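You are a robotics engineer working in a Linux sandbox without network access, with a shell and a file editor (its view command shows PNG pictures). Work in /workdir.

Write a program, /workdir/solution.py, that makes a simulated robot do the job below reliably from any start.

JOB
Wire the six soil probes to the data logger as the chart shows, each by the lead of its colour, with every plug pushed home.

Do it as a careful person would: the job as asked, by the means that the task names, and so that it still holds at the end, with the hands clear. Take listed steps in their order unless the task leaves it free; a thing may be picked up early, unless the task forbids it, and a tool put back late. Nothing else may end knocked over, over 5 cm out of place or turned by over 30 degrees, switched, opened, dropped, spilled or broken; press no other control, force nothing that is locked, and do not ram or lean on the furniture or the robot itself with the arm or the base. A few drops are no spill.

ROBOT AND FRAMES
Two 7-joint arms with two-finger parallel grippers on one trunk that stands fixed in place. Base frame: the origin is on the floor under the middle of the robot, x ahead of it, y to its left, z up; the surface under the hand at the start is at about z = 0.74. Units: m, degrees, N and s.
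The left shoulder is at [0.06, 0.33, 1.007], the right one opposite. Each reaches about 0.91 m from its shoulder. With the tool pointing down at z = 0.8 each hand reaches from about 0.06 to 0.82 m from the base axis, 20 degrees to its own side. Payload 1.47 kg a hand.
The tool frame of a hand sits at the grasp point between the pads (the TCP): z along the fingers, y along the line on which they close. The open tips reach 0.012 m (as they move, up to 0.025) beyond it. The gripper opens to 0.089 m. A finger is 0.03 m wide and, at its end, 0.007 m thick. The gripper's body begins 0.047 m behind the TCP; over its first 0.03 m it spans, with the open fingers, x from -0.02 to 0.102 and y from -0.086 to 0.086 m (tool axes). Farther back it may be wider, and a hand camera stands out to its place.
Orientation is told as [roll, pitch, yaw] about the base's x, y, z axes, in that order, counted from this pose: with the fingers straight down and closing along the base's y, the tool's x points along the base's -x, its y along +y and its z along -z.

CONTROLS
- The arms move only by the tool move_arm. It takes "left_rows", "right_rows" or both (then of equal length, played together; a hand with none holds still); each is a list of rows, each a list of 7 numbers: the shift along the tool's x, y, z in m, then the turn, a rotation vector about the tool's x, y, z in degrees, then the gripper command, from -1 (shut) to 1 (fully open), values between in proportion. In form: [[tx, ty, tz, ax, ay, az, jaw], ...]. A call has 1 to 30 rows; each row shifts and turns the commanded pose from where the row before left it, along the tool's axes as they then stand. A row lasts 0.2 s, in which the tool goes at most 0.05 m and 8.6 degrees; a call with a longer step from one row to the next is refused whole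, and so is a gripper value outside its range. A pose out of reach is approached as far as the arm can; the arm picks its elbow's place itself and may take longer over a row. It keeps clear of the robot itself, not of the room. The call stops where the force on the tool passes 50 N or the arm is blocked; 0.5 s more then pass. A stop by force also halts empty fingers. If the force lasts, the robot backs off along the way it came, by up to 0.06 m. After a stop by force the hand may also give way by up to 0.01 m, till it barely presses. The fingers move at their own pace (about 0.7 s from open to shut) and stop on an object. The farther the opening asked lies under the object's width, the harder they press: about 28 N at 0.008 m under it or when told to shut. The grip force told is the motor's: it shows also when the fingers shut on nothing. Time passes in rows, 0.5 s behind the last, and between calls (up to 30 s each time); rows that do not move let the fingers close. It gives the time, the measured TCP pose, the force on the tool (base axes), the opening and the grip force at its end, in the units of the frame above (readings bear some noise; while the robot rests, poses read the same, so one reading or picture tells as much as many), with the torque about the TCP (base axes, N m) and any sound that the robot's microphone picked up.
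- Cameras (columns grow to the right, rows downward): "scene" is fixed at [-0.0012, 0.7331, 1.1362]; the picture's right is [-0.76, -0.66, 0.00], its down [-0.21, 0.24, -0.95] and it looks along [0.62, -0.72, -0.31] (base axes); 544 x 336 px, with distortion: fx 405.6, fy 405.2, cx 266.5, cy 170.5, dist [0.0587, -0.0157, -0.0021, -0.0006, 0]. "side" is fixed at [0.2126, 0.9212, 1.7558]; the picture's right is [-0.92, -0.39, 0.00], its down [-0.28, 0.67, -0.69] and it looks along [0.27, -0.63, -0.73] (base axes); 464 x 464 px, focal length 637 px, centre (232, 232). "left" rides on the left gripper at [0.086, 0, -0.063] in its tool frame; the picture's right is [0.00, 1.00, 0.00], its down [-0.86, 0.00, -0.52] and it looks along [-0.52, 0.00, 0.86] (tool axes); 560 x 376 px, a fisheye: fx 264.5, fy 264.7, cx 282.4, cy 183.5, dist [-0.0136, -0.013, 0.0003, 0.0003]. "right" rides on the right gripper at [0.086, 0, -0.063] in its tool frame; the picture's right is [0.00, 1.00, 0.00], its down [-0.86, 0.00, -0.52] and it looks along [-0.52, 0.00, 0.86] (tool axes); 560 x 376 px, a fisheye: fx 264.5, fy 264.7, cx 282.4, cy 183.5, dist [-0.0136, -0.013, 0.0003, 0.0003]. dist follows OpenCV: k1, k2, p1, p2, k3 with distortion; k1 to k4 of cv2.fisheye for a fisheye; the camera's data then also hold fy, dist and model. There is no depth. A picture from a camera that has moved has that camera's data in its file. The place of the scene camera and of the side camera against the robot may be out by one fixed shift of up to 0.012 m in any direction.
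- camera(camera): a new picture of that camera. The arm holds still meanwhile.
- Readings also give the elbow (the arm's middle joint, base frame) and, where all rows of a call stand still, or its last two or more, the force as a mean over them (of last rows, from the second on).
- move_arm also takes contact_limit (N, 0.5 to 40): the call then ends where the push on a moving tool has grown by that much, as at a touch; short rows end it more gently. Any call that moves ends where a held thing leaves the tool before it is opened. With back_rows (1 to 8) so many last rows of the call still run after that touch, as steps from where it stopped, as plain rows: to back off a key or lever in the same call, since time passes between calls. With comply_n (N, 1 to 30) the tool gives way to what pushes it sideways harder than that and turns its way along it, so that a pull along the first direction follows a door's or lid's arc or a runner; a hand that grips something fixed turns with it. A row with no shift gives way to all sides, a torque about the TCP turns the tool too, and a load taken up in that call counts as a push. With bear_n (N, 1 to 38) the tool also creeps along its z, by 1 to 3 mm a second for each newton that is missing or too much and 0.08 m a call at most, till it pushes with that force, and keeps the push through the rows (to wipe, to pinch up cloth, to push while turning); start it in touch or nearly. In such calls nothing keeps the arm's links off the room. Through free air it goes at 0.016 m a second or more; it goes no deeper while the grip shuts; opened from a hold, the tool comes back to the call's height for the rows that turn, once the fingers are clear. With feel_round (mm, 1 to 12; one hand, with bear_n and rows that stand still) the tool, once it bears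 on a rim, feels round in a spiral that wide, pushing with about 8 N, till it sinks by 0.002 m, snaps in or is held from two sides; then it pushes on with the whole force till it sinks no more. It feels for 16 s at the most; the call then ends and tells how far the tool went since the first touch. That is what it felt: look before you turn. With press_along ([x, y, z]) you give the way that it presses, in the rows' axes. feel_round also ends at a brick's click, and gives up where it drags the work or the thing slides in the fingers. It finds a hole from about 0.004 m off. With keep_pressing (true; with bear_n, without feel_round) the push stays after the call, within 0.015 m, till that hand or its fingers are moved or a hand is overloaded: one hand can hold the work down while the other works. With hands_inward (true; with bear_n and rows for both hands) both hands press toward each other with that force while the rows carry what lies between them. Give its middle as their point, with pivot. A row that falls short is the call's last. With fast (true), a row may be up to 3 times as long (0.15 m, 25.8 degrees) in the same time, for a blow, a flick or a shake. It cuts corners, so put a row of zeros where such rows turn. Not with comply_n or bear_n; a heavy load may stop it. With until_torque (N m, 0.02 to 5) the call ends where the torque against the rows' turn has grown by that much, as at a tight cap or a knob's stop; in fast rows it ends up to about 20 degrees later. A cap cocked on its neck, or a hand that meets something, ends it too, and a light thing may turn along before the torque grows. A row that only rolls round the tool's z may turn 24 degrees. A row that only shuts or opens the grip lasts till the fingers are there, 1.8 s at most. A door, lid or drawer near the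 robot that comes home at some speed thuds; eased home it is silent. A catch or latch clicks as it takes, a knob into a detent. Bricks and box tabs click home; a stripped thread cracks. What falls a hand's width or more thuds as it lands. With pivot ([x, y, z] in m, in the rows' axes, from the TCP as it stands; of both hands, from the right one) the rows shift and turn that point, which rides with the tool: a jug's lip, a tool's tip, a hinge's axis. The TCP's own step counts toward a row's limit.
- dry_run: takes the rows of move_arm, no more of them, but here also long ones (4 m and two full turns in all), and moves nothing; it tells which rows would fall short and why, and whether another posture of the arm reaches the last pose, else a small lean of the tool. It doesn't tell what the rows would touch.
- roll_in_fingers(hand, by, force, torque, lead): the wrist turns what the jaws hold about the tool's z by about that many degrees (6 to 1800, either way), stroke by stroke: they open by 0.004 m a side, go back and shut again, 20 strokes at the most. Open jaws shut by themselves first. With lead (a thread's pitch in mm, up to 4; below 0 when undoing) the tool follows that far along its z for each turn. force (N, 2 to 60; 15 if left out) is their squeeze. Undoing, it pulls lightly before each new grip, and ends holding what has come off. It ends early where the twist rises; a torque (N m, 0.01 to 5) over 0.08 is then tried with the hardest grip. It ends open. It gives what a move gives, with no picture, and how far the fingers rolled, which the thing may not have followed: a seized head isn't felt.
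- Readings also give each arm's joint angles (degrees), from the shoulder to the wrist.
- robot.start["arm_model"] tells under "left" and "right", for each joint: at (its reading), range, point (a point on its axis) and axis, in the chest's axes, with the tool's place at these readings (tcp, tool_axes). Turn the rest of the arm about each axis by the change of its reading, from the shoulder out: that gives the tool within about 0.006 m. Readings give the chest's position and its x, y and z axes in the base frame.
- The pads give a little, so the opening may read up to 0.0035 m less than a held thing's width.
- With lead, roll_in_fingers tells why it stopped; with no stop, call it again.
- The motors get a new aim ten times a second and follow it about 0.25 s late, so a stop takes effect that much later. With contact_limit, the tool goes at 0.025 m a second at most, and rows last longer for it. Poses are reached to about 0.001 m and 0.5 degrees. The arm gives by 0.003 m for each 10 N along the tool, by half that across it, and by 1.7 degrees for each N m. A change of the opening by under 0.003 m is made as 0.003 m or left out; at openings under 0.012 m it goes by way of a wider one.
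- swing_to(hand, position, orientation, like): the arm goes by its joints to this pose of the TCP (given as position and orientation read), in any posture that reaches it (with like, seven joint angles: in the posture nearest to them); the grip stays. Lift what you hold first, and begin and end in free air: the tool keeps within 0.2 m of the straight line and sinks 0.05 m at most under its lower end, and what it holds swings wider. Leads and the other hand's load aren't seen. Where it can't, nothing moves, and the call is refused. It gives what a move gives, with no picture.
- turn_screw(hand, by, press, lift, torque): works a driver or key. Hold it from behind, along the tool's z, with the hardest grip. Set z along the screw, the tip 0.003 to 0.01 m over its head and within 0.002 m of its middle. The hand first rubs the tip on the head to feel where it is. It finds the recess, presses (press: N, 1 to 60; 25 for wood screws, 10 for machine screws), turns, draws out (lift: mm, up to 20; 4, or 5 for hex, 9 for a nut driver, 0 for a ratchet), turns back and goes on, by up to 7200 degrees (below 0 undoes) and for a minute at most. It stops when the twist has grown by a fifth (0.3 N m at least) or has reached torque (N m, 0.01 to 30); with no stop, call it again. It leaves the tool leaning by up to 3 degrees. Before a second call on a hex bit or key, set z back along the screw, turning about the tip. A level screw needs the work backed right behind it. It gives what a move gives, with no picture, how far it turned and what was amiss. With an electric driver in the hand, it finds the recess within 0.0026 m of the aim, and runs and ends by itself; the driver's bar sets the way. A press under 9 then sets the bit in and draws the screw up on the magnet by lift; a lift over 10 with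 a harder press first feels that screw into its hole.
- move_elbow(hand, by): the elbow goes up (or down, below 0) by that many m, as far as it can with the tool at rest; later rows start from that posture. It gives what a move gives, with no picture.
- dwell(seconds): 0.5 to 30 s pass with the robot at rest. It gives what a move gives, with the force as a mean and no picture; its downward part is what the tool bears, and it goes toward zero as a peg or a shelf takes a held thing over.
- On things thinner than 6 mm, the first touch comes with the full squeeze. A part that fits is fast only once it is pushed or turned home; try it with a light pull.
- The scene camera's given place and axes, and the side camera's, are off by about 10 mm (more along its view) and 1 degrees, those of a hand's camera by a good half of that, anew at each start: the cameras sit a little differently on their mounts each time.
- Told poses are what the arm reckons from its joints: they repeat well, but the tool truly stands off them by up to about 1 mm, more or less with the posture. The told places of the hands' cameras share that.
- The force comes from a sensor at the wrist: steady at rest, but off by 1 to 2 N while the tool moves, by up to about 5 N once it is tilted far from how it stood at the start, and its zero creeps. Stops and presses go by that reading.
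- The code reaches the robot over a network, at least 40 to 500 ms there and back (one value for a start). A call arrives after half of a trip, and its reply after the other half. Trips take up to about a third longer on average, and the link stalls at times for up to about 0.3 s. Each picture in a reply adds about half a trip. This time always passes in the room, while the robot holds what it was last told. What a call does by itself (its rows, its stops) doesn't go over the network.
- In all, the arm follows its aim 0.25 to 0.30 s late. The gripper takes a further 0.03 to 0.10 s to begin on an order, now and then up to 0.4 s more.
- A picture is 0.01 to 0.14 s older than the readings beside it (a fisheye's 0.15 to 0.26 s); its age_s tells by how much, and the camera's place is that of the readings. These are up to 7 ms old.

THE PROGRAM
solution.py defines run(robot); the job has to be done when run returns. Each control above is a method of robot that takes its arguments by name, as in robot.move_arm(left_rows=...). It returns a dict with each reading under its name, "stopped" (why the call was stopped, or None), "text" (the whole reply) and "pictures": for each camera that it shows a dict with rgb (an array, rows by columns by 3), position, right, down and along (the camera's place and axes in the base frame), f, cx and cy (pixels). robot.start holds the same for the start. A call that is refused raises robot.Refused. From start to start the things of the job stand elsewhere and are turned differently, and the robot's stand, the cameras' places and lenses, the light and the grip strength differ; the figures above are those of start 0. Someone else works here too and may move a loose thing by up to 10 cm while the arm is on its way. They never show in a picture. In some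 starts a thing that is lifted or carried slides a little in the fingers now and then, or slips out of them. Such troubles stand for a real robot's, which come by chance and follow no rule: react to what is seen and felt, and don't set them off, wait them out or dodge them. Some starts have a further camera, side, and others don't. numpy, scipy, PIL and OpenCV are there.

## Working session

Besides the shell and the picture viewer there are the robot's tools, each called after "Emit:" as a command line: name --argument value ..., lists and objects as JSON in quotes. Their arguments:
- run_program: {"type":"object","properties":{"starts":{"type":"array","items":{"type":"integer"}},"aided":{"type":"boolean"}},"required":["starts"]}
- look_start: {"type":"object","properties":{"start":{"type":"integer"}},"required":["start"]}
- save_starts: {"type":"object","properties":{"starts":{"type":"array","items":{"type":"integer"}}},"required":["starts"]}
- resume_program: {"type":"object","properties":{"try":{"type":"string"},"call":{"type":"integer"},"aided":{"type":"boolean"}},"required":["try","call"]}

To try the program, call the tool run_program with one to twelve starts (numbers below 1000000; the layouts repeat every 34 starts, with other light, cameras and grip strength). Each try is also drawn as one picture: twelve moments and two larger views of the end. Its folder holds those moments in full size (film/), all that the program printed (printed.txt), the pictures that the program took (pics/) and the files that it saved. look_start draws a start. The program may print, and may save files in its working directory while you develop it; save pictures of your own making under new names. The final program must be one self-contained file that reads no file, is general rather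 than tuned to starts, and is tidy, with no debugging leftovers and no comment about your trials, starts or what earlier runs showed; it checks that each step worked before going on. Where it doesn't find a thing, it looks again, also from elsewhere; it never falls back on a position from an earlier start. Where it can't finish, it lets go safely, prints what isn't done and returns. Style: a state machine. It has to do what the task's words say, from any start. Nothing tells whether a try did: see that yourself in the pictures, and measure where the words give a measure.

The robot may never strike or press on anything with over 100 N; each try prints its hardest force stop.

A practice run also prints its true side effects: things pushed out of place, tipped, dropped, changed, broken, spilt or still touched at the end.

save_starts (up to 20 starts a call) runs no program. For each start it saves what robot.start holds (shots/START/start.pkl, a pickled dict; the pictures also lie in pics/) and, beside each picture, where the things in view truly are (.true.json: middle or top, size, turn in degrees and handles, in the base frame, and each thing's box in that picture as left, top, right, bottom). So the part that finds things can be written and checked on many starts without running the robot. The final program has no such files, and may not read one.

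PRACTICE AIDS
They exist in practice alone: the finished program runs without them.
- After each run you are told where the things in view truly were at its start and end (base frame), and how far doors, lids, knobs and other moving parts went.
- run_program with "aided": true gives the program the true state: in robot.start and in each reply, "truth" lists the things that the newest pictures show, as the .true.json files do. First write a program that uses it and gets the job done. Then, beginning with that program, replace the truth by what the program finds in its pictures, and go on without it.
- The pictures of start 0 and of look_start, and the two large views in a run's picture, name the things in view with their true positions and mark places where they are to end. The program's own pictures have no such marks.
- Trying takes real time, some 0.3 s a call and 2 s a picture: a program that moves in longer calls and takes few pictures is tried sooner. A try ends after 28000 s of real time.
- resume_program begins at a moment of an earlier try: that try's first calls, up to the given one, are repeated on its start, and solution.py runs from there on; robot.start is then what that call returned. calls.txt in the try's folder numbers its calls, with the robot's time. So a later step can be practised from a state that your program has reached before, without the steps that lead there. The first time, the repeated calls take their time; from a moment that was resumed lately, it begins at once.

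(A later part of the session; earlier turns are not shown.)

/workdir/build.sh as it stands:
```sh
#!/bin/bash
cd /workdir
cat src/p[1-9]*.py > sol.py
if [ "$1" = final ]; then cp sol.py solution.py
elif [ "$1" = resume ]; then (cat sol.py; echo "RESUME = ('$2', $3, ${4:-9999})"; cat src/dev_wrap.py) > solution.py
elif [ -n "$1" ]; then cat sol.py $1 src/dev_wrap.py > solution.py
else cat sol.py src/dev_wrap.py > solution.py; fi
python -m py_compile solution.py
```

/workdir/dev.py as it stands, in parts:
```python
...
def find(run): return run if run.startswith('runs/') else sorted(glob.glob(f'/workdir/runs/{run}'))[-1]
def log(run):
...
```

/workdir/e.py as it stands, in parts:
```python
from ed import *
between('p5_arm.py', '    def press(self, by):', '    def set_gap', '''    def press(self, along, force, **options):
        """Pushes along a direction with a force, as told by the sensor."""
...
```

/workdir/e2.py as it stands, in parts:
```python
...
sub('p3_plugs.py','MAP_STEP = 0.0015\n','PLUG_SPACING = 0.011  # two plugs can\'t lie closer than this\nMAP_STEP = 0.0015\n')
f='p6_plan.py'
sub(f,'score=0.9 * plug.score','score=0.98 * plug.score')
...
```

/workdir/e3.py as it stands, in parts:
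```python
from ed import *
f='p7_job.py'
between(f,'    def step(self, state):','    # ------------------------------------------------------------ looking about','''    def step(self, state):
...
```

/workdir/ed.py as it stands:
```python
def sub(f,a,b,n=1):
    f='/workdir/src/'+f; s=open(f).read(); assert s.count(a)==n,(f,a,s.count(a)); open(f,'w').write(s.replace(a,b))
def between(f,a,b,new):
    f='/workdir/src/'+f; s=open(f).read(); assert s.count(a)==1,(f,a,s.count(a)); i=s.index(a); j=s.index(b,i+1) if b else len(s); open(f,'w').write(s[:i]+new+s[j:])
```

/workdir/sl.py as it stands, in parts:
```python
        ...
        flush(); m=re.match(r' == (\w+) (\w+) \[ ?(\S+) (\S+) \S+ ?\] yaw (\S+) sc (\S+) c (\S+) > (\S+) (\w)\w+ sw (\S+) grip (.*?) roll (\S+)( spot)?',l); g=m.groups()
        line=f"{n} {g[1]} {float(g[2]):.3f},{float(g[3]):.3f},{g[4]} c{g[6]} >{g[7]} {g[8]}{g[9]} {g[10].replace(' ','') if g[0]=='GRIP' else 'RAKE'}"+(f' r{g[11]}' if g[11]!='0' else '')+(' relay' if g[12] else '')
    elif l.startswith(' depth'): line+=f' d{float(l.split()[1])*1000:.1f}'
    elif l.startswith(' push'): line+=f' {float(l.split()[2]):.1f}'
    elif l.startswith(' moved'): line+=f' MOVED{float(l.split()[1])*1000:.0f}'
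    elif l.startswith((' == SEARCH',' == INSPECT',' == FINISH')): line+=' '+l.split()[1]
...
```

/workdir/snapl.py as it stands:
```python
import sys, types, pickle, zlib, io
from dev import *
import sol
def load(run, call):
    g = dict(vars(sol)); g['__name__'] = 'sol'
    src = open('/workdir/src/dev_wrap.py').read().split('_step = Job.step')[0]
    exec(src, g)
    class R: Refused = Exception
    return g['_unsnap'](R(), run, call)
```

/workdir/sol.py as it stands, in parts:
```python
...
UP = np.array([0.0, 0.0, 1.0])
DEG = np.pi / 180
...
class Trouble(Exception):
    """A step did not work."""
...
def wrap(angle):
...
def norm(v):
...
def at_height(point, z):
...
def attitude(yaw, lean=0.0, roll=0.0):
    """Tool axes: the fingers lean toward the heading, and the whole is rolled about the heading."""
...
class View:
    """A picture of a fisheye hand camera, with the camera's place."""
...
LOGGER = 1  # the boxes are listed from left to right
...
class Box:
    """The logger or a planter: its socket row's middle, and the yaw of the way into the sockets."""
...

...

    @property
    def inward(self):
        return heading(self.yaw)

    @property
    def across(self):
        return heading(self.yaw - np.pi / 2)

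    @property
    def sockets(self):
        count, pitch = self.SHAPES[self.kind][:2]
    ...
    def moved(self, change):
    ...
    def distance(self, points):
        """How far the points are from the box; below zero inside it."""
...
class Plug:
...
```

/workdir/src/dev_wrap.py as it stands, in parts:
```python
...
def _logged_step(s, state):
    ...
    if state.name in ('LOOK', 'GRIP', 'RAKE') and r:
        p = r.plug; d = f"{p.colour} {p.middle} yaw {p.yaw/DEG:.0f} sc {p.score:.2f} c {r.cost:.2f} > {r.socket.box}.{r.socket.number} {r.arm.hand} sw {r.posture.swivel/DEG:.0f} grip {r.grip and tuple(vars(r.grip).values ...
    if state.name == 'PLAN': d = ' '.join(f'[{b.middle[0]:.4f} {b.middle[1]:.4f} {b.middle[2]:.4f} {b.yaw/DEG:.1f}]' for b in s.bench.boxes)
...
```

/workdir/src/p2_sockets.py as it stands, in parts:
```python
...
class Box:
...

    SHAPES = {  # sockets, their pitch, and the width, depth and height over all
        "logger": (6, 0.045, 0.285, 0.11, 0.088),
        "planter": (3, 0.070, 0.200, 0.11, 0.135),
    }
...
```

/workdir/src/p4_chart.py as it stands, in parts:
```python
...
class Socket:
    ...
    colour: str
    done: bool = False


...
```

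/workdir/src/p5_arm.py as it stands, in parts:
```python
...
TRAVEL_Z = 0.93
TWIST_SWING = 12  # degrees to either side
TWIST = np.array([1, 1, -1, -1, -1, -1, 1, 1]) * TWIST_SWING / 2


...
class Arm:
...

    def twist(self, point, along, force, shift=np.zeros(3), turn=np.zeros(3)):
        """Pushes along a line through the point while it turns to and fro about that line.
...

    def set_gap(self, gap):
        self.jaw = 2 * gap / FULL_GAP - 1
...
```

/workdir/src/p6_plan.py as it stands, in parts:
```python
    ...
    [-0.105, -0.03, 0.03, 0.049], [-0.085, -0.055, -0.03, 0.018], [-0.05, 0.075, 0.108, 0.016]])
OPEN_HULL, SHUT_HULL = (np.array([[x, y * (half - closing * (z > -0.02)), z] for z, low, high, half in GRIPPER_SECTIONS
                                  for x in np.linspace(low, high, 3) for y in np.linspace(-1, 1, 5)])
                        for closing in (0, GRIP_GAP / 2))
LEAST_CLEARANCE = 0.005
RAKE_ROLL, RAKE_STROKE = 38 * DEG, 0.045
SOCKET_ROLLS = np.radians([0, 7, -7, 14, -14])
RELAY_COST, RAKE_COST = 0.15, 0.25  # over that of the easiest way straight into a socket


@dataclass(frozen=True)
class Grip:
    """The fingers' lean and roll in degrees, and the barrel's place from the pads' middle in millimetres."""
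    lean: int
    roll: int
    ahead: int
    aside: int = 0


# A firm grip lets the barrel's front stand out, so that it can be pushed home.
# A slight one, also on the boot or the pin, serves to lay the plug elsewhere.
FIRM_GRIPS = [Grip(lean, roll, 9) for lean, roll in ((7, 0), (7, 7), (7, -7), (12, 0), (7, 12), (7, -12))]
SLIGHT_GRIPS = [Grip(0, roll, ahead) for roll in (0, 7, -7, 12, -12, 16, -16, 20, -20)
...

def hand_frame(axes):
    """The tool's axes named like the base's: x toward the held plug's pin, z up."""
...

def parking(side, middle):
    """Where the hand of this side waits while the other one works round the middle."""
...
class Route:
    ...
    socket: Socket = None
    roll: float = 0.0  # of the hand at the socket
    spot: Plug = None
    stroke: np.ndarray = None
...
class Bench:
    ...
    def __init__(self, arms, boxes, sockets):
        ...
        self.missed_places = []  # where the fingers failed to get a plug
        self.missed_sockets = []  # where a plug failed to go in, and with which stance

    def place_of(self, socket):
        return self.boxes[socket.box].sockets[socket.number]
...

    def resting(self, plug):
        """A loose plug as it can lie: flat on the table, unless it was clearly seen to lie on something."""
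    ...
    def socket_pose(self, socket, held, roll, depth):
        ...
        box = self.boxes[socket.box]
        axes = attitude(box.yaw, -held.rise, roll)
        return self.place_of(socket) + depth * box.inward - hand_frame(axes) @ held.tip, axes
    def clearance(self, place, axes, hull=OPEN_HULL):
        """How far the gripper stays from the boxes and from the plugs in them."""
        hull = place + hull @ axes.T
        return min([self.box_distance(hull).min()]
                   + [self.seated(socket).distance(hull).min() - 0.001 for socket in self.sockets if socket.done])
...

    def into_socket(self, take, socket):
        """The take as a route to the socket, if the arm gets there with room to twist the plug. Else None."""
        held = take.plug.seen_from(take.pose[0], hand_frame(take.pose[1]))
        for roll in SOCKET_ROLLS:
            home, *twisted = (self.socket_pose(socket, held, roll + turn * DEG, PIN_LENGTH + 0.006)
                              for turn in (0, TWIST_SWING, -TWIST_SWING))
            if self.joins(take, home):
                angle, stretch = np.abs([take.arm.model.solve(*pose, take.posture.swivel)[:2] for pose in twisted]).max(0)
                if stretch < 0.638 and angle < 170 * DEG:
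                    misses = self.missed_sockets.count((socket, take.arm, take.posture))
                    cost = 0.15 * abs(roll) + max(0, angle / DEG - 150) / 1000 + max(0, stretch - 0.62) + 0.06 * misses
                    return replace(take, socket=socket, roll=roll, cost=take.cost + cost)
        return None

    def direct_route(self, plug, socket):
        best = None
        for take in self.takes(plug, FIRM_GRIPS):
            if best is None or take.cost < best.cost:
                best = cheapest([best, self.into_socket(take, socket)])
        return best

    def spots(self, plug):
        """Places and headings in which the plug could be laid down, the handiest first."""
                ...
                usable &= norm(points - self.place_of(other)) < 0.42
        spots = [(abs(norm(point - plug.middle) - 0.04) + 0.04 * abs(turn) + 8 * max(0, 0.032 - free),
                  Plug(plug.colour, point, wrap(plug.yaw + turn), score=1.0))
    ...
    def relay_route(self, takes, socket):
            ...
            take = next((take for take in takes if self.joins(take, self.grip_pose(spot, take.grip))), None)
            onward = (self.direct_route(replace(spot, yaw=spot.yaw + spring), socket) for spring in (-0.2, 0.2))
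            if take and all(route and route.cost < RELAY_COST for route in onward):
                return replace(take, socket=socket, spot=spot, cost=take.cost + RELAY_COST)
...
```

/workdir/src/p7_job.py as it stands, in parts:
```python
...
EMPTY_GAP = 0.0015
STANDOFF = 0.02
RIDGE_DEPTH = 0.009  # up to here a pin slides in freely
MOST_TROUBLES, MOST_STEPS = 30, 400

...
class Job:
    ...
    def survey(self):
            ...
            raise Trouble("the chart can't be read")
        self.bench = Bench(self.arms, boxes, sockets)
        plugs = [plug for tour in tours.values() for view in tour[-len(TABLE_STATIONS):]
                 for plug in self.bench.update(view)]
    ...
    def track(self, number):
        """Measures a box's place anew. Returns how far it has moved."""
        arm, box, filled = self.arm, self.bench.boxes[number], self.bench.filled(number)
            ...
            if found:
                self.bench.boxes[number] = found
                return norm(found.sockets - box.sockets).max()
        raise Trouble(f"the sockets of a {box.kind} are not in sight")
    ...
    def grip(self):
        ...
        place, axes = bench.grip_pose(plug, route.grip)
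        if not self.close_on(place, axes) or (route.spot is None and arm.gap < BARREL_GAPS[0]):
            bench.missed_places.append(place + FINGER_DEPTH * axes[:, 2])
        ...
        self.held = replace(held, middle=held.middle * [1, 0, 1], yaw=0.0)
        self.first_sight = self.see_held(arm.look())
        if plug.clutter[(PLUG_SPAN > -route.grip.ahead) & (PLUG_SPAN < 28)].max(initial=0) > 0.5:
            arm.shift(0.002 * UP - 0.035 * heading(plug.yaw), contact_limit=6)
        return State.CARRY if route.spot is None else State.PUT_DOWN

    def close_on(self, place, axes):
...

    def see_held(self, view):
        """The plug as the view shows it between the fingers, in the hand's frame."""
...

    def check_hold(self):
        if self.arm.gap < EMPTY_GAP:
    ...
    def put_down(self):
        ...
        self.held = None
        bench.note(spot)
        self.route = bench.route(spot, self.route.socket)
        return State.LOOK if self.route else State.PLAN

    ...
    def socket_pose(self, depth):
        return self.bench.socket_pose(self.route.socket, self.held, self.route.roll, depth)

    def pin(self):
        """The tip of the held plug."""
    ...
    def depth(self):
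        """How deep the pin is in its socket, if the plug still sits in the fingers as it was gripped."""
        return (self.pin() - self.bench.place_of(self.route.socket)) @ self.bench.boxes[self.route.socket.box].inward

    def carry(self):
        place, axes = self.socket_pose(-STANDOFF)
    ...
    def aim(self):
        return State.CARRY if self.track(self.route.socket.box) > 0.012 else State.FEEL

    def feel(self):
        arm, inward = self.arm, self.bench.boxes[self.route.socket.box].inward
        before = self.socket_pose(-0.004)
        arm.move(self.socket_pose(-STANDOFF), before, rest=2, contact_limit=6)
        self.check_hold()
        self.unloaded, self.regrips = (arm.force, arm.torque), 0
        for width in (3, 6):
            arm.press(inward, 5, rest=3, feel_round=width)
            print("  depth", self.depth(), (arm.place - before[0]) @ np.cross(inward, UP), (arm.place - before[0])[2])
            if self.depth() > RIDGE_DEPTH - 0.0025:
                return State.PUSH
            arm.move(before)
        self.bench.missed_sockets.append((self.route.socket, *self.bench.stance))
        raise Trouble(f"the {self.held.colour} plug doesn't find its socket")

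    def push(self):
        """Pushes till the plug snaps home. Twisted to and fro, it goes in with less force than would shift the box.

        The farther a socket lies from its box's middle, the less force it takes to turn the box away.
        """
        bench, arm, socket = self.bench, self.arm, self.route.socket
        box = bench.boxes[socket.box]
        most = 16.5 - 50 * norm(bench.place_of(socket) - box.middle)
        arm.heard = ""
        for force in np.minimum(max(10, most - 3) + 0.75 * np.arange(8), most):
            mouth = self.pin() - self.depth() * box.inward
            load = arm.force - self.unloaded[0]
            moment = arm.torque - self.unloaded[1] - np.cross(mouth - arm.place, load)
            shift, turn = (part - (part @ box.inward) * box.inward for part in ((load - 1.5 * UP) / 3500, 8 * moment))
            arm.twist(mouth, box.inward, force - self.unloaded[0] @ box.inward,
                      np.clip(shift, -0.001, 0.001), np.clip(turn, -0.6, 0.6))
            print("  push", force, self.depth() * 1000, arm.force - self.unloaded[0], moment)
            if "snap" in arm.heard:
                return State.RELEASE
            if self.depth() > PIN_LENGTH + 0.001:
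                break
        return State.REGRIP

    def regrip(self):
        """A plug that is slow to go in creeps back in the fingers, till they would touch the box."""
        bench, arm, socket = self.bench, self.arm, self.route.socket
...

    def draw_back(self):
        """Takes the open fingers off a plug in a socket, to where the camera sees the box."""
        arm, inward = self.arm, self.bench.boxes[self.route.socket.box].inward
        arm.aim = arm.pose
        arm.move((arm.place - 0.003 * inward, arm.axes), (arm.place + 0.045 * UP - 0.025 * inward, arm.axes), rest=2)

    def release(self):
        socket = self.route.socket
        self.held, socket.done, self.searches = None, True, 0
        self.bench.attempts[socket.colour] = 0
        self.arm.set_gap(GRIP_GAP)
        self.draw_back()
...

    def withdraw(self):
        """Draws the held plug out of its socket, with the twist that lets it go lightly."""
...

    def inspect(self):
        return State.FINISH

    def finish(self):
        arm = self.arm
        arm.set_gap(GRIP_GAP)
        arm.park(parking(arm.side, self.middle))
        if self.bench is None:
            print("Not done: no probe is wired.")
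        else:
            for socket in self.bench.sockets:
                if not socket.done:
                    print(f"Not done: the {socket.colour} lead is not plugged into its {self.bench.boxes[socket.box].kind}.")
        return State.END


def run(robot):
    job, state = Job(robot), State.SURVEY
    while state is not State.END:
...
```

View /workdir/v/a.png

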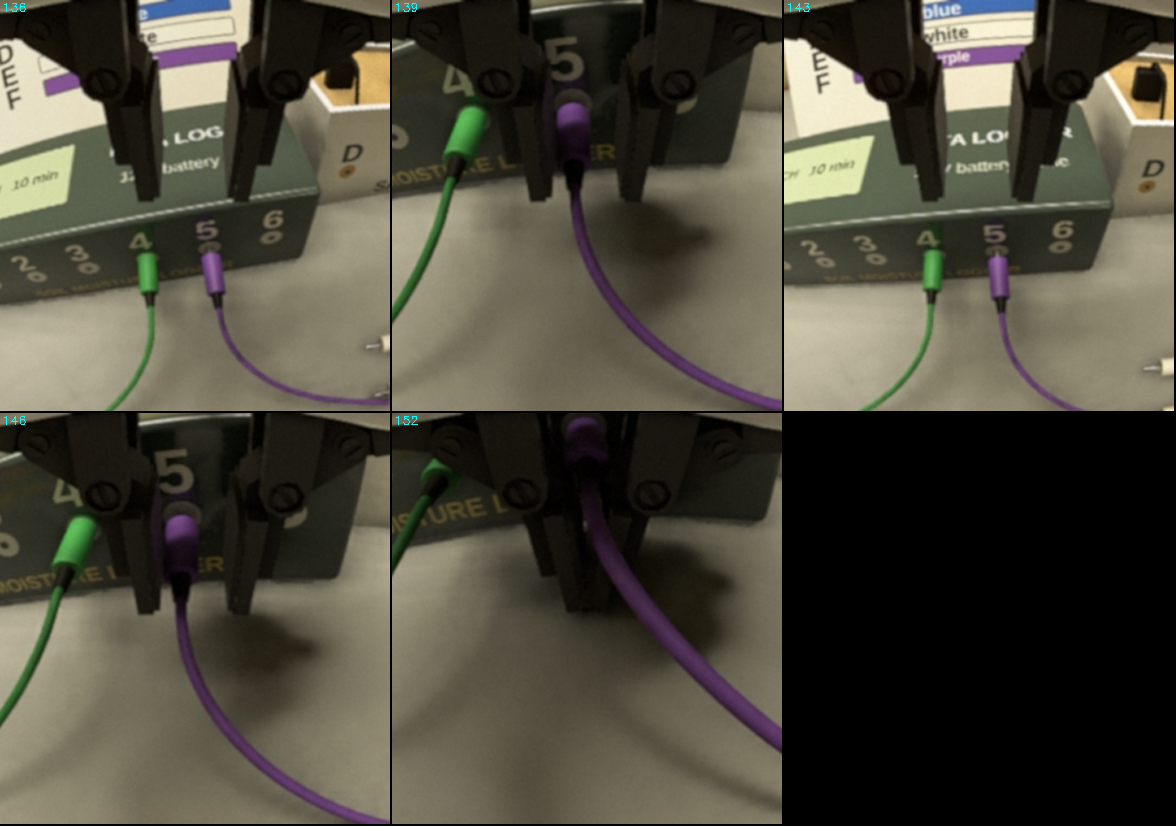

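```bash
cd /workdir && cat > t_seat.py <<'E'
import sys,re
from dev import *
import snapl
for run in sys.argv[1:]:
    txt=open(find(run)+'/out.txt').read().split('\n'); L=log(run); n=0; last=None; out=[]
    for i,l in enumerate(txt):
        m=re.match(r'  #(\d+)',l)
        if m: n=int(m.group(1))
        if l.startswith(' == '):
            if last and last[0] in ('RELEASE','REGRIP') and n<470:
                job,state=snapl.load(run,n); a=job.arm; b=job.bench; so=snapl.load(run,last[1])[0].route.socket
                cams=[k for k in range(last[1]+1,n+1) if L[k][0]=='camera']
                if cams:
                    v=View(L[cams[-1]][2]['pictures'][a.hand],a.hand,a.mount,a.grey); box=b.boxes[so.box]
                    g=b.seated(so).moved(np.array([-0.004,0,0,0,0]))
                    p=fit_plug([v],g,np.array([0.01,0.0003,0.00005,0.03,0.02]))
                    d=p.middle-b.seated(so).middle
                    out.append(f'{last[0][:3]}{last[1]} {so.colour[:3]} {d@box.inward*1000:.1f} z{d[2]*1000:.1f} s{p.score:.2f}')
            last=(l.split()[1],n)
    print(run,'; '.join(out))
E
python3 t_seat.py 059_start0 059_start25 059_start29 059_start36
```

```text
059_start0 REL56 pur -0.1 z-0.0 s0.95; REL79 pur 0.1 z0.0 s1.00; REL102 yel -0.3 z0.0 s0.97; REL126 gre 0.3 z0.0 s0.96; REL148 gre 0.9 z-0.0 s0.96; REL173 red -0.1 z0.0 s0.94; REL195 red 0.3 z0.0 s0.97; REL216 blu 0.3 z0.0 s1.02; REL242 blu -0.3 z-0.0 s0.94; REL292 whi -0.3 z0.0 s0.99; REL343 whi 1.1 z0.0 s0.91; REL381 yel 1.1 z0.0 s0.95
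059_start25 REL55 gre -0.1 z0.0 s0.96; REL96 pur 0.5 z-0.0 s0.95; REL121 pur -1.5 z0.0 s1.00; REG159 whi -2.9 z0.0 s0.99; REG169 whi -3.1 z0.0 s0.98; REG204 whi -4.2 z0.0 s1.00; REG305 whi -4.3 z0.0 s0.99; REG311 whi -4.5 z0.0 s1.00; REG456 gre -4.9 z0.0 s0.99; REG462 gre -4.0 z0.0 s1.00
059_start29 REL82 pur 0.4 z0.0 s1.01; REL130 pur 0.7 z-0.0 s0.97; REL154 yel 1.0 z0.0 s0.98; REL198 gre -2.1 z0.0 s0.98; REL218 gre 0.8 z0.0 s0.99; REL240 whi 0.3 z0.0 s0.99; REL265 yel 1.0 z0.0 s0.95; REL286 red -0.8 z0.0 s0.99; REG308 red -7.8 z-0.0 s0.00; REG334 red -3.9 z0.0 s0.98; REG341 red -3.9 z0.0 s0.97; REG372 red -6.2 z-0.0 s0.80; REG378 red -4.7 z0.0 s0.89; REG410 red -4.6 z0.0 s0.96; REG416 red -5.0 z-0.0 s0.95; REG446 red -4.5 z0.0 s0.97; REG452 red -4.4 z-0.0 s0.96
059_start36 REL54 gre 0.6 z0.0 s0.97; REL79 gre 1.0 z0.0 s1.01; REL102 pur 0.2 z-0.0 s0.97; REG126 pur -7.5 z0.0 s0.99; REG173 whi -4.5 z0.0 s0.90; REG179 whi -3.4 z0.0 s0.93; REG208 whi -3.7 z0.0 s0.92; REG214 whi -3.1 z0.0 s0.93; REG245 whi -4.4 z0.0 s1.00; REG251 whi -4.5 z0.0 s1.00; REG362 whi -4.1 z0.0 s0.99; REL412 yel 1.2 z0.0 s0.95
```

```bash
cd /workdir && mkdir -p bak/c7 && cp src/*.py bak/c7/ && sed -n 1,30p src/p4_chart.py && cat > e1.py <<'E'
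from ed import *
sub('p4_chart.py',"    done: bool = False\n","    done: bool = False  # a plug is in it, and stays there\n    home: bool = False\n")
# plan
sub('p6_plan.py',"((7, 0), (7, 7), (7, -7), (12, 0), (7, 12), (7, -12))]","((3, 0), (7, 0), (3, 7), (3, -7), (7, 7), (7, -7), (12, 0))]")
sub('p6_plan.py',"""        self.missed_sockets = []""","""        self.used_spots = []
        self.missed_sockets = []""")
between('p6_plan.py',"    def into_socket(self","    def direct_route",'''    def into_socket(self, take, socket):
        """The take as a route to the socket, if the arm gets there with room to twist the plug. Else None."""
        held, routes = take.plug.seen_from(take.pose[0], hand_frame(take.pose[1])), []
        if self.boxes[socket.box].distance(hull_at(*self.socket_pose(socket, held, 0, PIN_LENGTH))).min() < LEAST_CLEARANCE:
            return None
        for roll in SOCKET_ROLLS:
            home, *twisted = (self.socket_pose(socket, held, roll + turn * DEG, PIN_LENGTH + 0.006)
                              for turn in (0, TWIST_SWING, -TWIST_SWING))
            if not self.joins(take, home):
                continue
            angle, stretch = np.abs([take.arm.model.solve(*pose, take.posture.swivel)[:2] for pose in twisted]).max(0)
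            room = min(box.distance(hull_at(*pose)).min()
                       for number, box in enumerate(self.boxes) if number != socket.box for pose in twisted)
            if stretch < 0.638 and angle < 170 * DEG and room > LEAST_CLEARANCE:
                cost = (0.15 * abs(roll) + max(0, angle / DEG - 150) / 1000 + max(0, stretch - 0.62) + 5 * max(0, 0.015 - room)
                        + 0.06 * self.missed_sockets.count((socket, take.arm, take.posture)))
                routes.append(replace(take, socket=socket, roll=roll, cost=take.cost + cost))
                if room > 0.015:
                    break
        return cheapest(routes)

''')
sub('p6_plan.py',"""def parking(side""",'''def hull_at(place, axes, hull=OPEN_HULL):
    return place + hull @ axes.T


def parking(side''')
sub('p6_plan.py',"hull = place + hull @ axes.T\n        return min(","hull = hull_at(place, axes, hull)\n        return min(")
sub('p6_plan.py',"""        spots = [(abs(norm""","""        for other in [other for other in self.used_spots if other.colour == plug.colour][-3:]:
            usable &= norm(points - other.middle) > 0.05
        spots = [(abs(norm""")
sub('p6_plan.py',"""            onward = (self.direct_route(replace(spot, yaw=spot.yaw + spring), socket) for spring in (-0.2, 0.2))
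""","""            spring = np.clip(0.6 * wrap(takes[0].plug.yaw - spot.yaw), -0.5, 0.5)  # the lead turns the plug back
            onward = (self.direct_route(replace(spot, yaw=spot.yaw + turn), socket)
                      for turn in (min(spring, -0.2), max(spring, 0.2)))
""")
sub('p6_plan.py',"""    def resting(self""",'''    def stuck(self, view, socket):
        """The plug that the view shows in the socket, home or not. None if there is none."""
        guess = self.seated(socket).moved(np.array([-0.004, 0, 0, 0, 0]))
        plug = fit_plug([view], guess, np.array([0.01, 0.0003, 0.00005, 0.03, 0.02]))
        return plug if plug.score > 0.65 else None

    def resting(self''')
# job
sub('p7_job.py',"RIDGE_DEPTH = 0.009  # up to here a pin slides in freely\n","""POKES = np.array([[0, 0.5], [0, 2.7], [0, -1.7], [2.2, 0.5], [-2.2, 0.5], [0, 4.9], [0, -3.9]]) / 1000  # right, up
SECOND_HOLD = np.array([0.0105, 0, -0.018])  # the barrel's middle in the hand's frame, when it is taken in a socket
""")
sub('p7_job.py','''        """Measures a box's place anew. Returns how far it has moved."""''','''        """Measures a box's place anew. Returns how far it has moved, and the view."""''')
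sub('p7_job.py',"return norm(found.sockets - box.sockets).max()","return norm(found.sockets - box.sockets).max(), view")
sub('p7_job.py',"if self.track(self.route.socket.box) > 0.012","if self.track(self.route.socket.box)[0] > 0.012")
sub('p7_job.py',"""        self.first_sight = self.see_held(arm.look())
""","")
sub('p7_job.py',"""        return State.CARRY if route.spot is None else State.PUT_DOWN
""","""        if route.spot is not None:
            return State.PUT_DOWN
        if arm.gap < BARREL_GAPS[0] or (held.middle - 0.009 * held.axis)[2] < -FINGER_DEPTH:
            bench.missed_places.append(place + FINGER_DEPTH * axes[:, 2])
            raise Trouble(f"the {plug.colour} plug is not held well enough to be pushed")
        return State.CARRY
""")
sub('p7_job.py',"if not self.close_on(place, axes) or (route.spot is None and arm.gap < BARREL_GAPS[0]):","if not self.close_on(place, axes):")
between('p7_job.py',"    def see_held","    def check_hold","")
sub('p7_job.py',"""        bench.note(spot)
""","""        bench.note(spot)
        bench.used_spots.append(spot)
""")
between('p7_job.py',"    def feel(self)","    def draw_back",'''    def feel(self):
        """Pokes for the hole, gently, and never so far that the fingers could reach the box."""
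        arm, box = self.arm, self.box
        place, axes = self.socket_pose(-0.004)
        arm.move(self.socket_pose(-STANDOFF), (place, axes), rest=2, contact_limit=6)
        self.unloaded, self.regrips = (arm.force, arm.torque), 0
        for right, up in POKES:
            self.check_hold()
            start, arm.aim = place + right * box.across + up * UP, arm.pose
            arm.play(arm.steps((start, axes), (start + 0.012 * box.inward, axes), stride=0.001), contact_limit=6)
            if self.pin_is_caught():
                return State.PUSH
            arm.shift(-(self.depth() + 0.005) * box.inward)
        self.bench.missed_sockets.append((self.route.socket, *self.bench.stance))
        raise Trouble(f"the {self.held.colour} plug doesn't find its socket")

    def pin_is_caught(self):
        """A pin that is in the hole doesn't follow the hand sideways."""
        arm, box = self.arm, self.box
        outward, before = np.copysign(1, self.offset) * box.across, arm.force
        d = self.depth()
        arm.play(arm.steps((arm.aim[0] - 0.0025 * outward - 0.0007 * box.inward, arm.aim[1]), stride=0.002), rest=2)
        print("  depth", d, (arm.force - before) @ outward, (arm.force - self.unloaded[0]) @ outward, (self.unloaded[0] - arm.force) @ box.inward)
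        load = arm.force - self.unloaded[0]
        return max(load @ outward, (arm.force - before) @ outward) > 1.8 + 0.4 * max(0, -load @ box.inward)

    def push(self):
        """Pushes till the plug snaps home. Twisted to and fro, it goes in with less force than would shift the box.

        The farther a socket lies from its box's middle, the less force it takes to turn the box away.
        So the pin also bears down, and toward the middle.
        """
        arm, box = self.arm, self.box
        most, wanted = 16.5 - 45 * abs(self.offset), 40 * self.offset * box.across + 3 * UP
        arm.heard = ""
        for force in np.minimum(most - 2.5 + 0.75 * np.arange(8), most):
            self.check_hold()
            mouth = self.pin() - self.depth() * box.inward
            load = arm.force - self.unloaded[0]
            moment = arm.torque - self.unloaded[1] - np.cross(mouth - arm.place, load)
            shift, turn = (part - (part @ box.inward) * box.inward for part in ((load - wanted) / 3000, 8 * moment))
            arm.twist(mouth, box.inward, force - self.unloaded[0] @ box.inward,
                      np.clip(shift, -0.0015, 0.0015), np.clip(turn, -0.6, 0.6))
            print("  push", force, self.depth() * 1000, (arm.force - self.unloaded[0]) @ np.column_stack([box.inward, box.across, UP]), moment)
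            if "snap" in arm.heard:
                return State.RELEASE
            if self.depth() > PIN_LENGTH + 0.001:
                break
        return State.REGRIP

    def regrip(self):
        """A plug that is slow to go in creeps back in the fingers, till they would touch the box."""
        bench, arm, socket = self.bench, self.arm, self.route.socket
        self.regrips += 1
        arm.set_gap(GRIP_GAP)
        self.draw_back()
        moved, view = self.track(socket.box)
        plug = bench.stuck(view, socket)
        print("  moved", moved, plug and (plug.middle - bench.seated(socket).middle) @ self.box.inward)
        if plug is None:
            raise Trouble(f"the {socket.colour} plug has fallen off its socket")
        if self.regrips > 3 or norm(self.box.sockets - self.first_boxes[socket.box].sockets).max() > 0.02:
            self.held, socket.done = None, True
            return State.PLAN
        self.held = replace(self.held, middle=SECOND_HOLD, rise=-self.route.grip.lean * DEG)
        place, axes = self.socket_pose((plug.tip - bench.place_of(socket)) @ self.box.inward)
        arm.move((place + 0.03 * UP, axes), (place, axes), rest=2, contact_limit=4)
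        self.unloaded = arm.force, arm.torque
        arm.set_gap(0)
        return State.PUSH

''')
sub('p7_job.py',"""    def pin(self):""",'''    @property
    def box(self):
        return self.bench.boxes[self.route.socket.box]

    @property
    def offset(self):
        """How far the socket lies to the right of its box's middle."""
        return (self.bench.place_of(self.route.socket) - self.box.middle) @ self.box.across

    def pin(self):''')
sub('p7_job.py',"@ self.bench.boxes[self.route.socket.box].inward\n\n    def carry","@ self.box.inward\n\n    def carry")
sub('p7_job.py',"arm, inward = self.arm, self.bench.boxes[self.route.socket.box].inward","arm, inward = self.arm, self.box.inward",2)
sub('p7_job.py',"self.held, socket.done, self.searches = None, True, 0","self.held, socket.done, socket.home, self.searches = None, True, True, 0")
sub('p7_job.py',"        self.bench = Bench(self.arms, boxes, sockets)\n","        self.bench, self.first_boxes = Bench(self.arms, boxes, sockets), list(boxes)\n")
sub('p7_job.py',"""        arm.aim = arm.pose
        if self.held and arm.jaw == -1 and arm.gap > EMPTY_GAP:
            if self.failed in (State.FEEL, State.REGRIP):
                self.withdraw()
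""","""        arm.aim = arm.pose
        at_socket = self.failed in (State.FEEL, State.PUSH)
        if self.held and at_socket and arm.gap < EMPTY_GAP:
            return State.REGRIP
        if self.held and arm.jaw == -1 and arm.gap > EMPTY_GAP:
            if at_socket:
                arm.move(self.socket_pose(-2 * STANDOFF), contact_limit=8)
""")
between('p7_job.py',"    def withdraw","    def inspect","")
sub('p7_job.py',"                if not socket.done:\n                    print(f\"Not done: the {socket.colour} lead is not plugged into its","                if not socket.home:\n                    print(f\"Not done: the {socket.colour} plug is not home in its")
E
python3 e1.py && ./build.sh && cat > t_clear.py <<'E'
from dev import *
import snapl
for run in ['059_start0','059_start25','059_start29','059_start36']:
    import glob,os
    n=sorted(int(os.path.basename(f)[:-4]) for f in glob.glob(f'runs/{run}/snap/*.pkl'))[1]
    job,state=snapl.load(run,n); b=job.bench; o=[]
    for so in b.sockets:
        for lean in (3,7):
            held=Plug('red',np.array([0.009,0,-0.0225]),0,-lean*DEG)
            own=b.boxes[so.box].distance(hull_at(*b.socket_pose(so,held,0,PIN_LENGTH))).min()
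            room=min(box.distance(hull_at(*b.socket_pose(so,held,t*DEG,PIN_LENGTH+.006))).min() for k,box in enumerate(b.boxes) if k!=so.box for t in (12,-12))
            if (so.box,so.number) in ((0,2),(1,0),(1,5),(2,0)): o.append(f'{so.box}.{so.number}/{lean}: {own*1000:.1f} {room*1000:.0f}')
    print(o)
E
python3 t_clear.py
```

```text
# ---------------------------------------------------------------- the chart

@dataclass
class Socket:
    """A socket by its box and its number on that box, and the colour of the lead that belongs in it."""
    box: int
    number: int
    colour: str
    done: bool = False


def chart_rows(view, logger):
    """Guesses at the two ends of each colour's bar on the chart, and at the step from row to row.

    The white bar hardly shows, so there is one guess for each row that is left for it.
    """
    step = 0.001
    points = grid(at_height(logger.middle + 0.13 * logger.inward, TABLE_Z), heading(-np.pi / 2),
                  -heading(0, 60 * DEG), np.arange(-0.32, 0.32, step), np.arange(-0.4, -0.04, step))
    maps, bars = colour_maps(view, points, step), {}
    for colour in [name for name in HUES if name != "white"]:
        mask = cv2.morphologyEx((maps[colour] > 0.7).astype(np.uint8), cv2.MORPH_OPEN, np.ones((7, 25), np.uint8))
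        mask = cv2.morphologyEx(mask, cv2.MORPH_CLOSE, np.ones((1, 75), np.uint8))
        _, labels, sizes, _ = cv2.connectedComponentsWithStats(mask)
        for label, (left, _, width, height, area) in enumerate(sizes):
            if 150 < width < 270 and 10 < area / width < 30 and height < 45:
                rows, columns = np.nonzero(labels == label)
                ends = np.array([left, left + width - 1])
                bars[colour] = points[np.polyval(np.polyfit(columns, rows, 1), ends).round().astype(int), ends]
    if len(bars) < len(HUES) - 1:
['0.2/3: 1.6 8', '0.2/7: 6.8 7', '2.0/3: 1.6 8', '2.0/7: 6.8 12', '1.0/3: 6.9 2', '1.0/7: 6.8 8', '1.5/3: 6.9 -11', '1.5/7: 6.8 -5']
['0.2/3: 1.6 31', '0.2/7: 6.8 35', '2.0/3: 1.6 5', '2.0/7: 6.8 6', '1.0/3: 6.9 -24', '1.0/7: 6.8 -22', '1.5/3: 6.9 -6', '1.5/7: 6.8 1']
['0.2/3: 1.6 7', '0.2/7: 6.8 5', '2.0/3: 1.6 1', '2.0/7: 6.8 2', '1.0/3: 6.9 25', '1.0/7: 6.8 30', '1.5/3: 6.9 10', '1.5/7: 6.8 17']
['0.2/3: 1.6 3', '0.2/7: 6.8 4', '2.0/3: 1.6 1', '2.0/7: 6.8 1', '1.0/3: 6.9 -1', '1.0/7: 6.8 5', '1.5/3: 6.9 30', '1.5/7: 6.8 37']
```

```bash
cd /workdir
cat > t_clear.py <<'E'
from dev import *
import snapl, glob, os
Box.SHAPES['planter']=(3,0.07,0.2,0.11,0.114)
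HELD=np.array([[x, y * (half - 0.0045 * (z > -0.055 and high<0.02)), z] for z, low, high, half in GRIPPER_SECTIONS for x in np.linspace(low, high, 3) for y in np.linspace(-1, 1, 5)])
for run in ['059_start0','059_start25','059_start29','059_start36']:
    n=sorted(int(os.path.basename(f)[:-4]) for f in glob.glob(f'runs/{run}/snap/*.pkl'))[1]
    job,state=snapl.load(run,n); b=job.bench
    b.boxes=[Box(x.kind,x.middle,x.yaw) for x in b.boxes]
    for so in b.sockets:
        if (so.box,so.number) not in ((0,2),(1,0),(1,5),(2,0)): continue
        s=1 if (so.box,so.number) in ((0,2),(1,5)) else -1
        nb=b.boxes[so.box+s]; box=b.boxes[so.box]; c=nb.middle-s*nb.across*Box.SHAPES[nb.kind][2]/2-b.place_of(so)
        held=Plug('red',np.array([0.009,0,-0.0225]),0,-7*DEG); o=[]
        for r in (-12,-6,0,6,12,18,24,30,36,42):
            ps=[hull_at(*b.socket_pose(so,held,-s*r*DEG,d),HELD) for d in (PIN_LENGTH+.004,-0.02)]
            room=min(nb.distance(p).min() for p in ps)
            pl=min(b.seated(x).distance(ps[0]).min() for x in b.sockets if x.box==so.box and x is not so)
            o.append(f'{room*1000:.0f}'+(f'/{pl*1000:.0f}' if r>=24 else ''))
        print(run[-2:],so.box,so.number,'corner side %.0f fwd %.0f'%(s*c@box.across*1000,-c@box.inward*1000),' '.join(o))
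E
python3 t_clear.py
```

```text
t0 0 2 corner side 65 fwd 21 9 16 23 31 39 47 51/28 52/21 52/14 53/7
t0 2 0 corner side 58 fwd -1 14 20 25 32 38 43 45/28 46/21 47/14 47/7
t0 1 0 corner side 70 fwd -7 12 18 25 32 39 46 53/14 59/14 60/12 60/3
t0 1 5 corner side 58 fwd 5 -2 3 10 16 22 29 37/14 45/14 46/12 47/3
25 0 2 corner side 54 fwd -32 37 41 44 49 52 53 54/28 54/21 55/14 55/7
25 2 0 corner side 59 fwd 5 11 17 23 30 37 43 45/28 46/21 47/14 48/7
25 1 0 corner side 48 fwd 36 -18 -11 -5 -0 7 16 24/14 33/14 34/12 35/3
25 1 5 corner side 59 fwd -1 4 6 12 20 27 34 41/14 47/14 48/12 49/3
29 0 2 corner side 65 fwd 31 7 14 21 29 37 45 50/28 51/21 51/14 52/7
29 2 0 corner side 51 fwd 21 4 10 16 23 30 35 37/28 38/21 39/14 39/7
29 1 0 corner side 66 fwd -30 33 35 37 42 48 54 61/14 63/14 63/12 64/3
29 1 5 corner side 54 fwd -17 19 20 22 25 31 38 45/14 46/14 47/12 48/3
36 0 2 corner side 57 fwd 7 9 15 22 29 36 42 44/28 45/21 46/14 47/7
36 2 0 corner side 57 fwd 54 5 11 18 25 32 38 40/28 41/21 41/14 42/7
36 1 0 corner side 58 fwd -5 8 8 13 20 28 35 42/14 46/14 47/12 48/3
36 1 5 corner side 53 fwd -56 51 58 59 61 63 67 71/14 71/14 72/12 72/3
```

```bash
cd /workdir && cat > e2.py <<'E'
from ed import *
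sub('p2_sockets.py',"0.200, 0.11, 0.135)","0.200, 0.11, 0.114)")
sub('p2_sockets.py',"width, depth and height over all","width, depth and height")
between('p6_plan.py',"OPEN_HULL, SHUT_HULL","LEAST_CLEARANCE =",'''OPEN_HULL, HOLDING_HULL, SHUT_HULL = (
    np.array([[x, y * (half - closing * (high < 0.02 and z > -0.06)), z] for z, low, high, half in GRIPPER_SECTIONS
              for x in np.linspace(low, high, 3) for y in np.linspace(-1, 1, 5)])
    for closing in (0, GRIP_GAP / 2 - BARREL_RADIUS, GRIP_GAP / 2))
STANDOFF = 0.02
''')
sub('p7_job.py',"STANDOFF = 0.02\n","")
sub('p6_plan.py',"SOCKET_ROLLS = np.radians([0, 7, -7, 14, -14])\n","")
sub('p6_plan.py',"""    roll: float = 0.0  # of the hand at the socket
""","""    twist: Twist = None
""")
sub('p6_plan.py',"""def hand_frame(axes):""",'''@dataclass(frozen=True)
class Twist:
    """The hand's roll at a socket, and how far it swings to either side while it pushes, in degrees."""
    roll: int
    swing: int


TWISTS = [Twist(roll, swing) for roll in (0, 7, -7, 14, -14, 20, -20, 26, -26) for swing in (12, 9)]


def hand_frame(axes):''')
sub('p6_plan.py',"axes = attitude(box.yaw, -held.rise, roll)","axes = attitude(box.yaw, -held.rise, roll * DEG)")
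between('p6_plan.py',"    def into_socket(self","    def direct_route",'''    def twists(self, socket, lean):
        """The twists for which the boxes and their plugs leave room at a socket, with their costs, the cheapest first."""
        key = socket.box, socket.number, lean
        if key not in self.known_twists:
            held, options = Plug(socket.colour, np.array([0.009, 0, -0.0225]), 0, -lean * DEG), []
            around = [box for number, box in enumerate(self.boxes) if number != socket.box]
            around += [self.seated(other) for other in self.sockets if other.done]
            for twist in TWISTS:
                rolls = twist.roll - twist.swing, twist.roll + twist.swing
                before, home, beyond = (np.vstack([hull_at(*self.socket_pose(socket, held, roll, depth), HOLDING_HULL)
                                                   for roll in rolls]) for depth in (-STANDOFF, PIN_LENGTH, PIN_LENGTH + 0.004))
                room = min(thing.distance(np.vstack([before, beyond])).min() for thing in around)
                if room > 0.002 and self.boxes[socket.box].distance(home).min() > LEAST_CLEARANCE:
                    options.append((0.002 * abs(twist.roll) + 0.01 * (12 - twist.swing) + 8 * max(0, 0.012 - room), twist))
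            options.sort(key=lambda option: option[0])
            self.known_twists[key] = options
        return self.known_twists[key]

    def into_socket(self, take, socket):
        """The take as a route to the socket, if the arm gets there with room to twist the plug. Else None."""
        held = take.plug.seen_from(take.pose[0], hand_frame(take.pose[1]))
        least = min(options[0][0] for options in (self.twists(socket, grip.lean) for grip in FIRM_GRIPS) if options)
        for cost, twist in self.twists(socket, take.grip.lean)[:7]:
            home, *swung = (self.socket_pose(socket, held, twist.roll + side * twist.swing, PIN_LENGTH + 0.006)
                            for side in (0, 1, -1))
            if self.joins(take, home):
                angle, stretch = np.abs([take.arm.model.solve(*pose, take.posture.swivel)[:2] for pose in swung]).max(0)
                if stretch < 0.638 and angle < 170 * DEG:
                    cost += (max(0, angle / DEG - 150) / 1000 + max(0, stretch - 0.62) - least
                             + 0.06 * self.missed_sockets.count((socket, take.arm, take.posture)))
                    return replace(take, socket=socket, twist=twist, cost=take.cost + cost)
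        return None

''')
sub('p6_plan.py',"""        least = min(options[0][0] for options in (self.twists(socket, grip.lean) for grip in FIRM_GRIPS) if options)
""","""        least = min((cost for grip in FIRM_GRIPS for cost, _ in self.twists(socket, grip.lean)), default=0)
""")
sub('p6_plan.py',"""        self.used_spots = []
""","""        self.used_spots = []
        self.known_twists = {}
""")
sub('p6_plan.py',"""    def place_of(self""",'''    def place_box(self, number, box):
        self.boxes[number], self.known_twists = box, {}

    def place_of(self''')
sub('p7_job.py',"self.bench.boxes[number] = found","self.bench.place_box(number, found)")
sub('p7_job.py',"self.held, self.route.roll, depth","self.held, self.route.twist.roll, depth")
sub('p7_job.py',"force - self.unloaded[0] @ box.inward,\n","force - self.unloaded[0] @ box.inward, self.route.twist.swing,\n")
sub('p5_arm.py',"""TWIST_SWING = 12  # degrees to either side
TWIST = np.array([1, 1, -1, -1, -1, -1, 1, 1]) * TWIST_SWING / 2
""","""TO_AND_FRO = np.array([1, 1, -1, -1, -1, -1, 1, 1]) / 2
""")
between('p5_arm.py',"    def twist(self","    def set_gap",'''    def twist(self, point, along, force, swing, shift, turn):
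        """Pushes along a line through the point while it swings to and fro about that line.

        Meanwhile the point also makes the shift and the turn. The swing and the turn are in degrees.
        """
        axes, count = self.axes, len(TO_AND_FRO)
        steps = [[*shift / count @ axes, *(share * swing * along + turn / count) @ axes] for share in TO_AND_FRO]
        self.press(along, force, steps=steps, pivot=((point - self.place) @ axes).tolist())

''')
sub('dev_wrap.py',"roll {r.roll/DEG:.0f}","roll {r.twist and str(r.twist.roll)+'/'+str(r.twist.swing)}")
E
python3 e2.py && ./build.sh && sed -i "s/if g\[11\]!='0' else/if g[11] not in ('0','None','0\/12') else/" sl.py && python3 - <<'E'
import re
s=open('/workdir/sl.py').read()
s=s.replace("""line+=f' d{float(l.split()[1])*1000:.1f}'""","""line+=f' d{float(l.split()[1])*1000:.1f}'+('' if len(l.split())<5 else f'({max(float(l.split()[2]),float(l.split()[3])):.1f}|{float(l.split()[4]):.0f})')""")
s=s.replace("""line+=f' MOVED{float(l.split()[1])*1000:.0f}'""","""line+=f' MOVED{float(l.split()[1])*1000:.0f}'+('' if len(l.split())<3 or l.split()[2]=='None' else f'@{float(l.split()[2])*1000:.1f}')""")
open('/workdir/sl.py','w').write(s)
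E
cat > t_plan.py <<'E'
from dev import *
import snapl, glob, os
for run in ['059_start0','059_start25','059_start29','059_start36']:
    n=sorted(int(os.path.basename(f)[:-4]) for f in glob.glob(f'runs/{run}/snap/*.pkl'))[1]
    job,state=snapl.load(run,n); b=job.bench; b.known_twists={}; b.used_spots=[]
    t=time.time(); r=b.next_route(); print(run, time.time()-t, r.plug.colour, r.grip, r.twist, r.cost)
    for so in b.sockets:
        if (so.box,so.number) in ((0,2),(1,0),(1,5),(2,0)):
            p=b.wanted(so.colour); ro=[b.route(q,so) for q in p]
            print(' ',so.box,so.number,[(round(c,2),t.roll,t.swing) for c,t in b.twists(so,7)[:3]],[x and (round(x.cost,2),x.arm.hand[0],x.twist and x.twist.roll,x.spot is not None) for x in ro])
    print(time.time()-t)
E
python3 t_plan.py 2>&1 | sed 's/np.float64//g'
```

```text
059_start0 5.0128560066223145 purple Grip(lean=7, roll=-7, ahead=9, aside=0) Twist(roll=7, swing=12) 0.07174520400758484
  0 2 [(0.01, -7, 12), ((0.03), 0, 12), (0.03, -14, 12)] [((0.06), 'l', -14, False), ((0.06), 'l', -14, False)]
  2 0 [(0.0, 0, 12), (0.01, 7, 12), (0.03, 14, 12)] [((0.08), 'l', -7, False), ((0.1), 'l', -7, False)]
  1 0 [((0.0), 0, 12), (0.01, 7, 12), (0.03, 14, 12)] [((0.04), 'l', 0, False), ((0.04), 'l', 0, False)]
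  1 5 [(0.03, -14, 12), (0.04, -20, 12), (0.05, -26, 12)] [((0.16), 'l', -14, False), ((0.16), 'l', -14, False)]
8.182384729385376
059_start25 2.95587158203125 purple Grip(lean=7, roll=0, ahead=9, aside=0) Twist(roll=0, swing=12) 0.05291132452592118
  0 2 [(0.0, 0, 12), (0.01, 7, 12), (0.01, -7, 12)] [((0.08), 'l', -7, False), (np.float32(0.21), 'r', None, True)]
  2 0 [((0.01), 0, 12), (0.01, 7, 12), (0.03, 14, 12)] [((0.07), 'r', 14, False), ((0.07), 'r', 14, False)]
  1 0 [((0.07), 26, 12), (0.08, 26, 9), ((0.12), 20, 9)] [(np.float32(0.16), 'r', None, True), (np.float32(0.16), 'r', None, True)]
  1 5 [(0.03, -14, 12), (0.04, -20, 12), (0.05, -26, 12)] [((0.03), 'l', -7, False), (np.float32(0.2), 'r', None, True)]
32.68855142593384
059_start29 3.2241415977478027 yellow Grip(lean=3, roll=0, ahead=9, aside=0) Twist(roll=0, swing=12) 0.017201039832594033
  0 2 [(0.01, -7, 12), (0.03, -14, 12), (0.04, -20, 12)] [(np.float32(0.03), 'l', -7, False), (np.float32(0.02), 'l', -7, False)]
  2 0 [((0.02), 7, 12), (0.03, 14, 12), (0.04, 20, 12)] [((0.03), 'l', 7, False), ((0.03), 'l', 7, False)]
  1 0 [(0.0, 0, 12), (0.01, 7, 12), (0.01, -7, 12)] [((0.03), 'l', 0, False), ((0.02), 'l', 0, False)]
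  1 5 [(0.0, 0, 12), (0.01, 7, 12), (0.01, -7, 12)] [((0.02), 'l', 0, False), ((0.02), 'l', 0, False)]
3.7426435947418213
059_start36 3.1703102588653564 purple Grip(lean=7, roll=0, ahead=9, aside=0) Twist(roll=0, swing=12) 0.040291710746896
  0 2 [(0.01, -7, 12), ((0.02), 0, 12), (0.03, -14, 12)] [((0.06), 'l', 0, False), (np.float32(0.22), 'r', None, True)]
  2 0 [(0.01, 7, 12), (0.03, 14, 12), (0.04, 20, 12)] [((0.06), 'r', 7, False), ((0.04), 'r', 7, False)]
  1 0 [(0.03, 14, 12), ((0.04), 0, 12), ((0.04), 7, 12)] [((0.04), 'l', 0, False), ((0.05), 'l', 0, False)]
  1 5 [(0.0, 0, 12), (0.01, 7, 12), (0.01, -7, 12)] [((0.02), 'l', 0, False), ((0.07), 'r', 20, False)]
5.232015609741211
```

```bash
cd /workdir && cat > e3.py <<'E'
from ed import *
sub('p6_plan.py',"""            around = [box for number, box in enumerate(self.boxes) if number != socket.box]
            around += [self.seated(other) for other in self.sockets if other.done]
""","""            around = [thing for thing in self.boxes + [self.seated(other) for other in self.sockets if other.done]
                      if thing is not self.boxes[socket.box] and thing.distance(self.place_of(socket)) < 0.12]
""")
sub('p6_plan.py',"room = min(thing.distance(np.vstack([before, beyond])).min() for thing in around)","room = min((thing.distance(np.vstack([before, beyond])).min() for thing in around), default=1)")
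between('p7_job.py',"    def inspect(self)","    def finish(self)",'''    def inspect(self):
        """Looks whether every plug is still in its socket."""
        bench = self.bench
        for number in (0, 1, 2) if self.arm.hand == "left" else (2, 1, 0):
            box = bench.boxes[number]
            arm = self.arm if number == LOGGER else self.arms["left" if number < LOGGER else "right"]
            place = at_height(box.middle - 0.11 * box.inward, TRAVEL_Z)
            axes = attitude(arm.model.azimuth(place) + arm.side * 45 * DEG, 20 * DEG)
            self.engage(arm, ELBOW_UP[arm.hand], arm.model.within_reach(place, axes), axes, rest=3)
            view = self.track(number)[1]
            for socket in bench.sockets:
                if socket.box == number:
                    plug = bench.stuck(view, socket)
                    print("  seen", socket.box, socket.number, plug and (round(1000 * (plug.middle - bench.seated(socket).middle) @ box.inward, 1), round(plug.score, 2)),
                          find_mark(view, bench.boxes[number], bench.place_of(socket), 0.002) is not None)
        return State.FINISH

''')
E
python3 e3.py && ./build.sh
```

```text
(no output)
```

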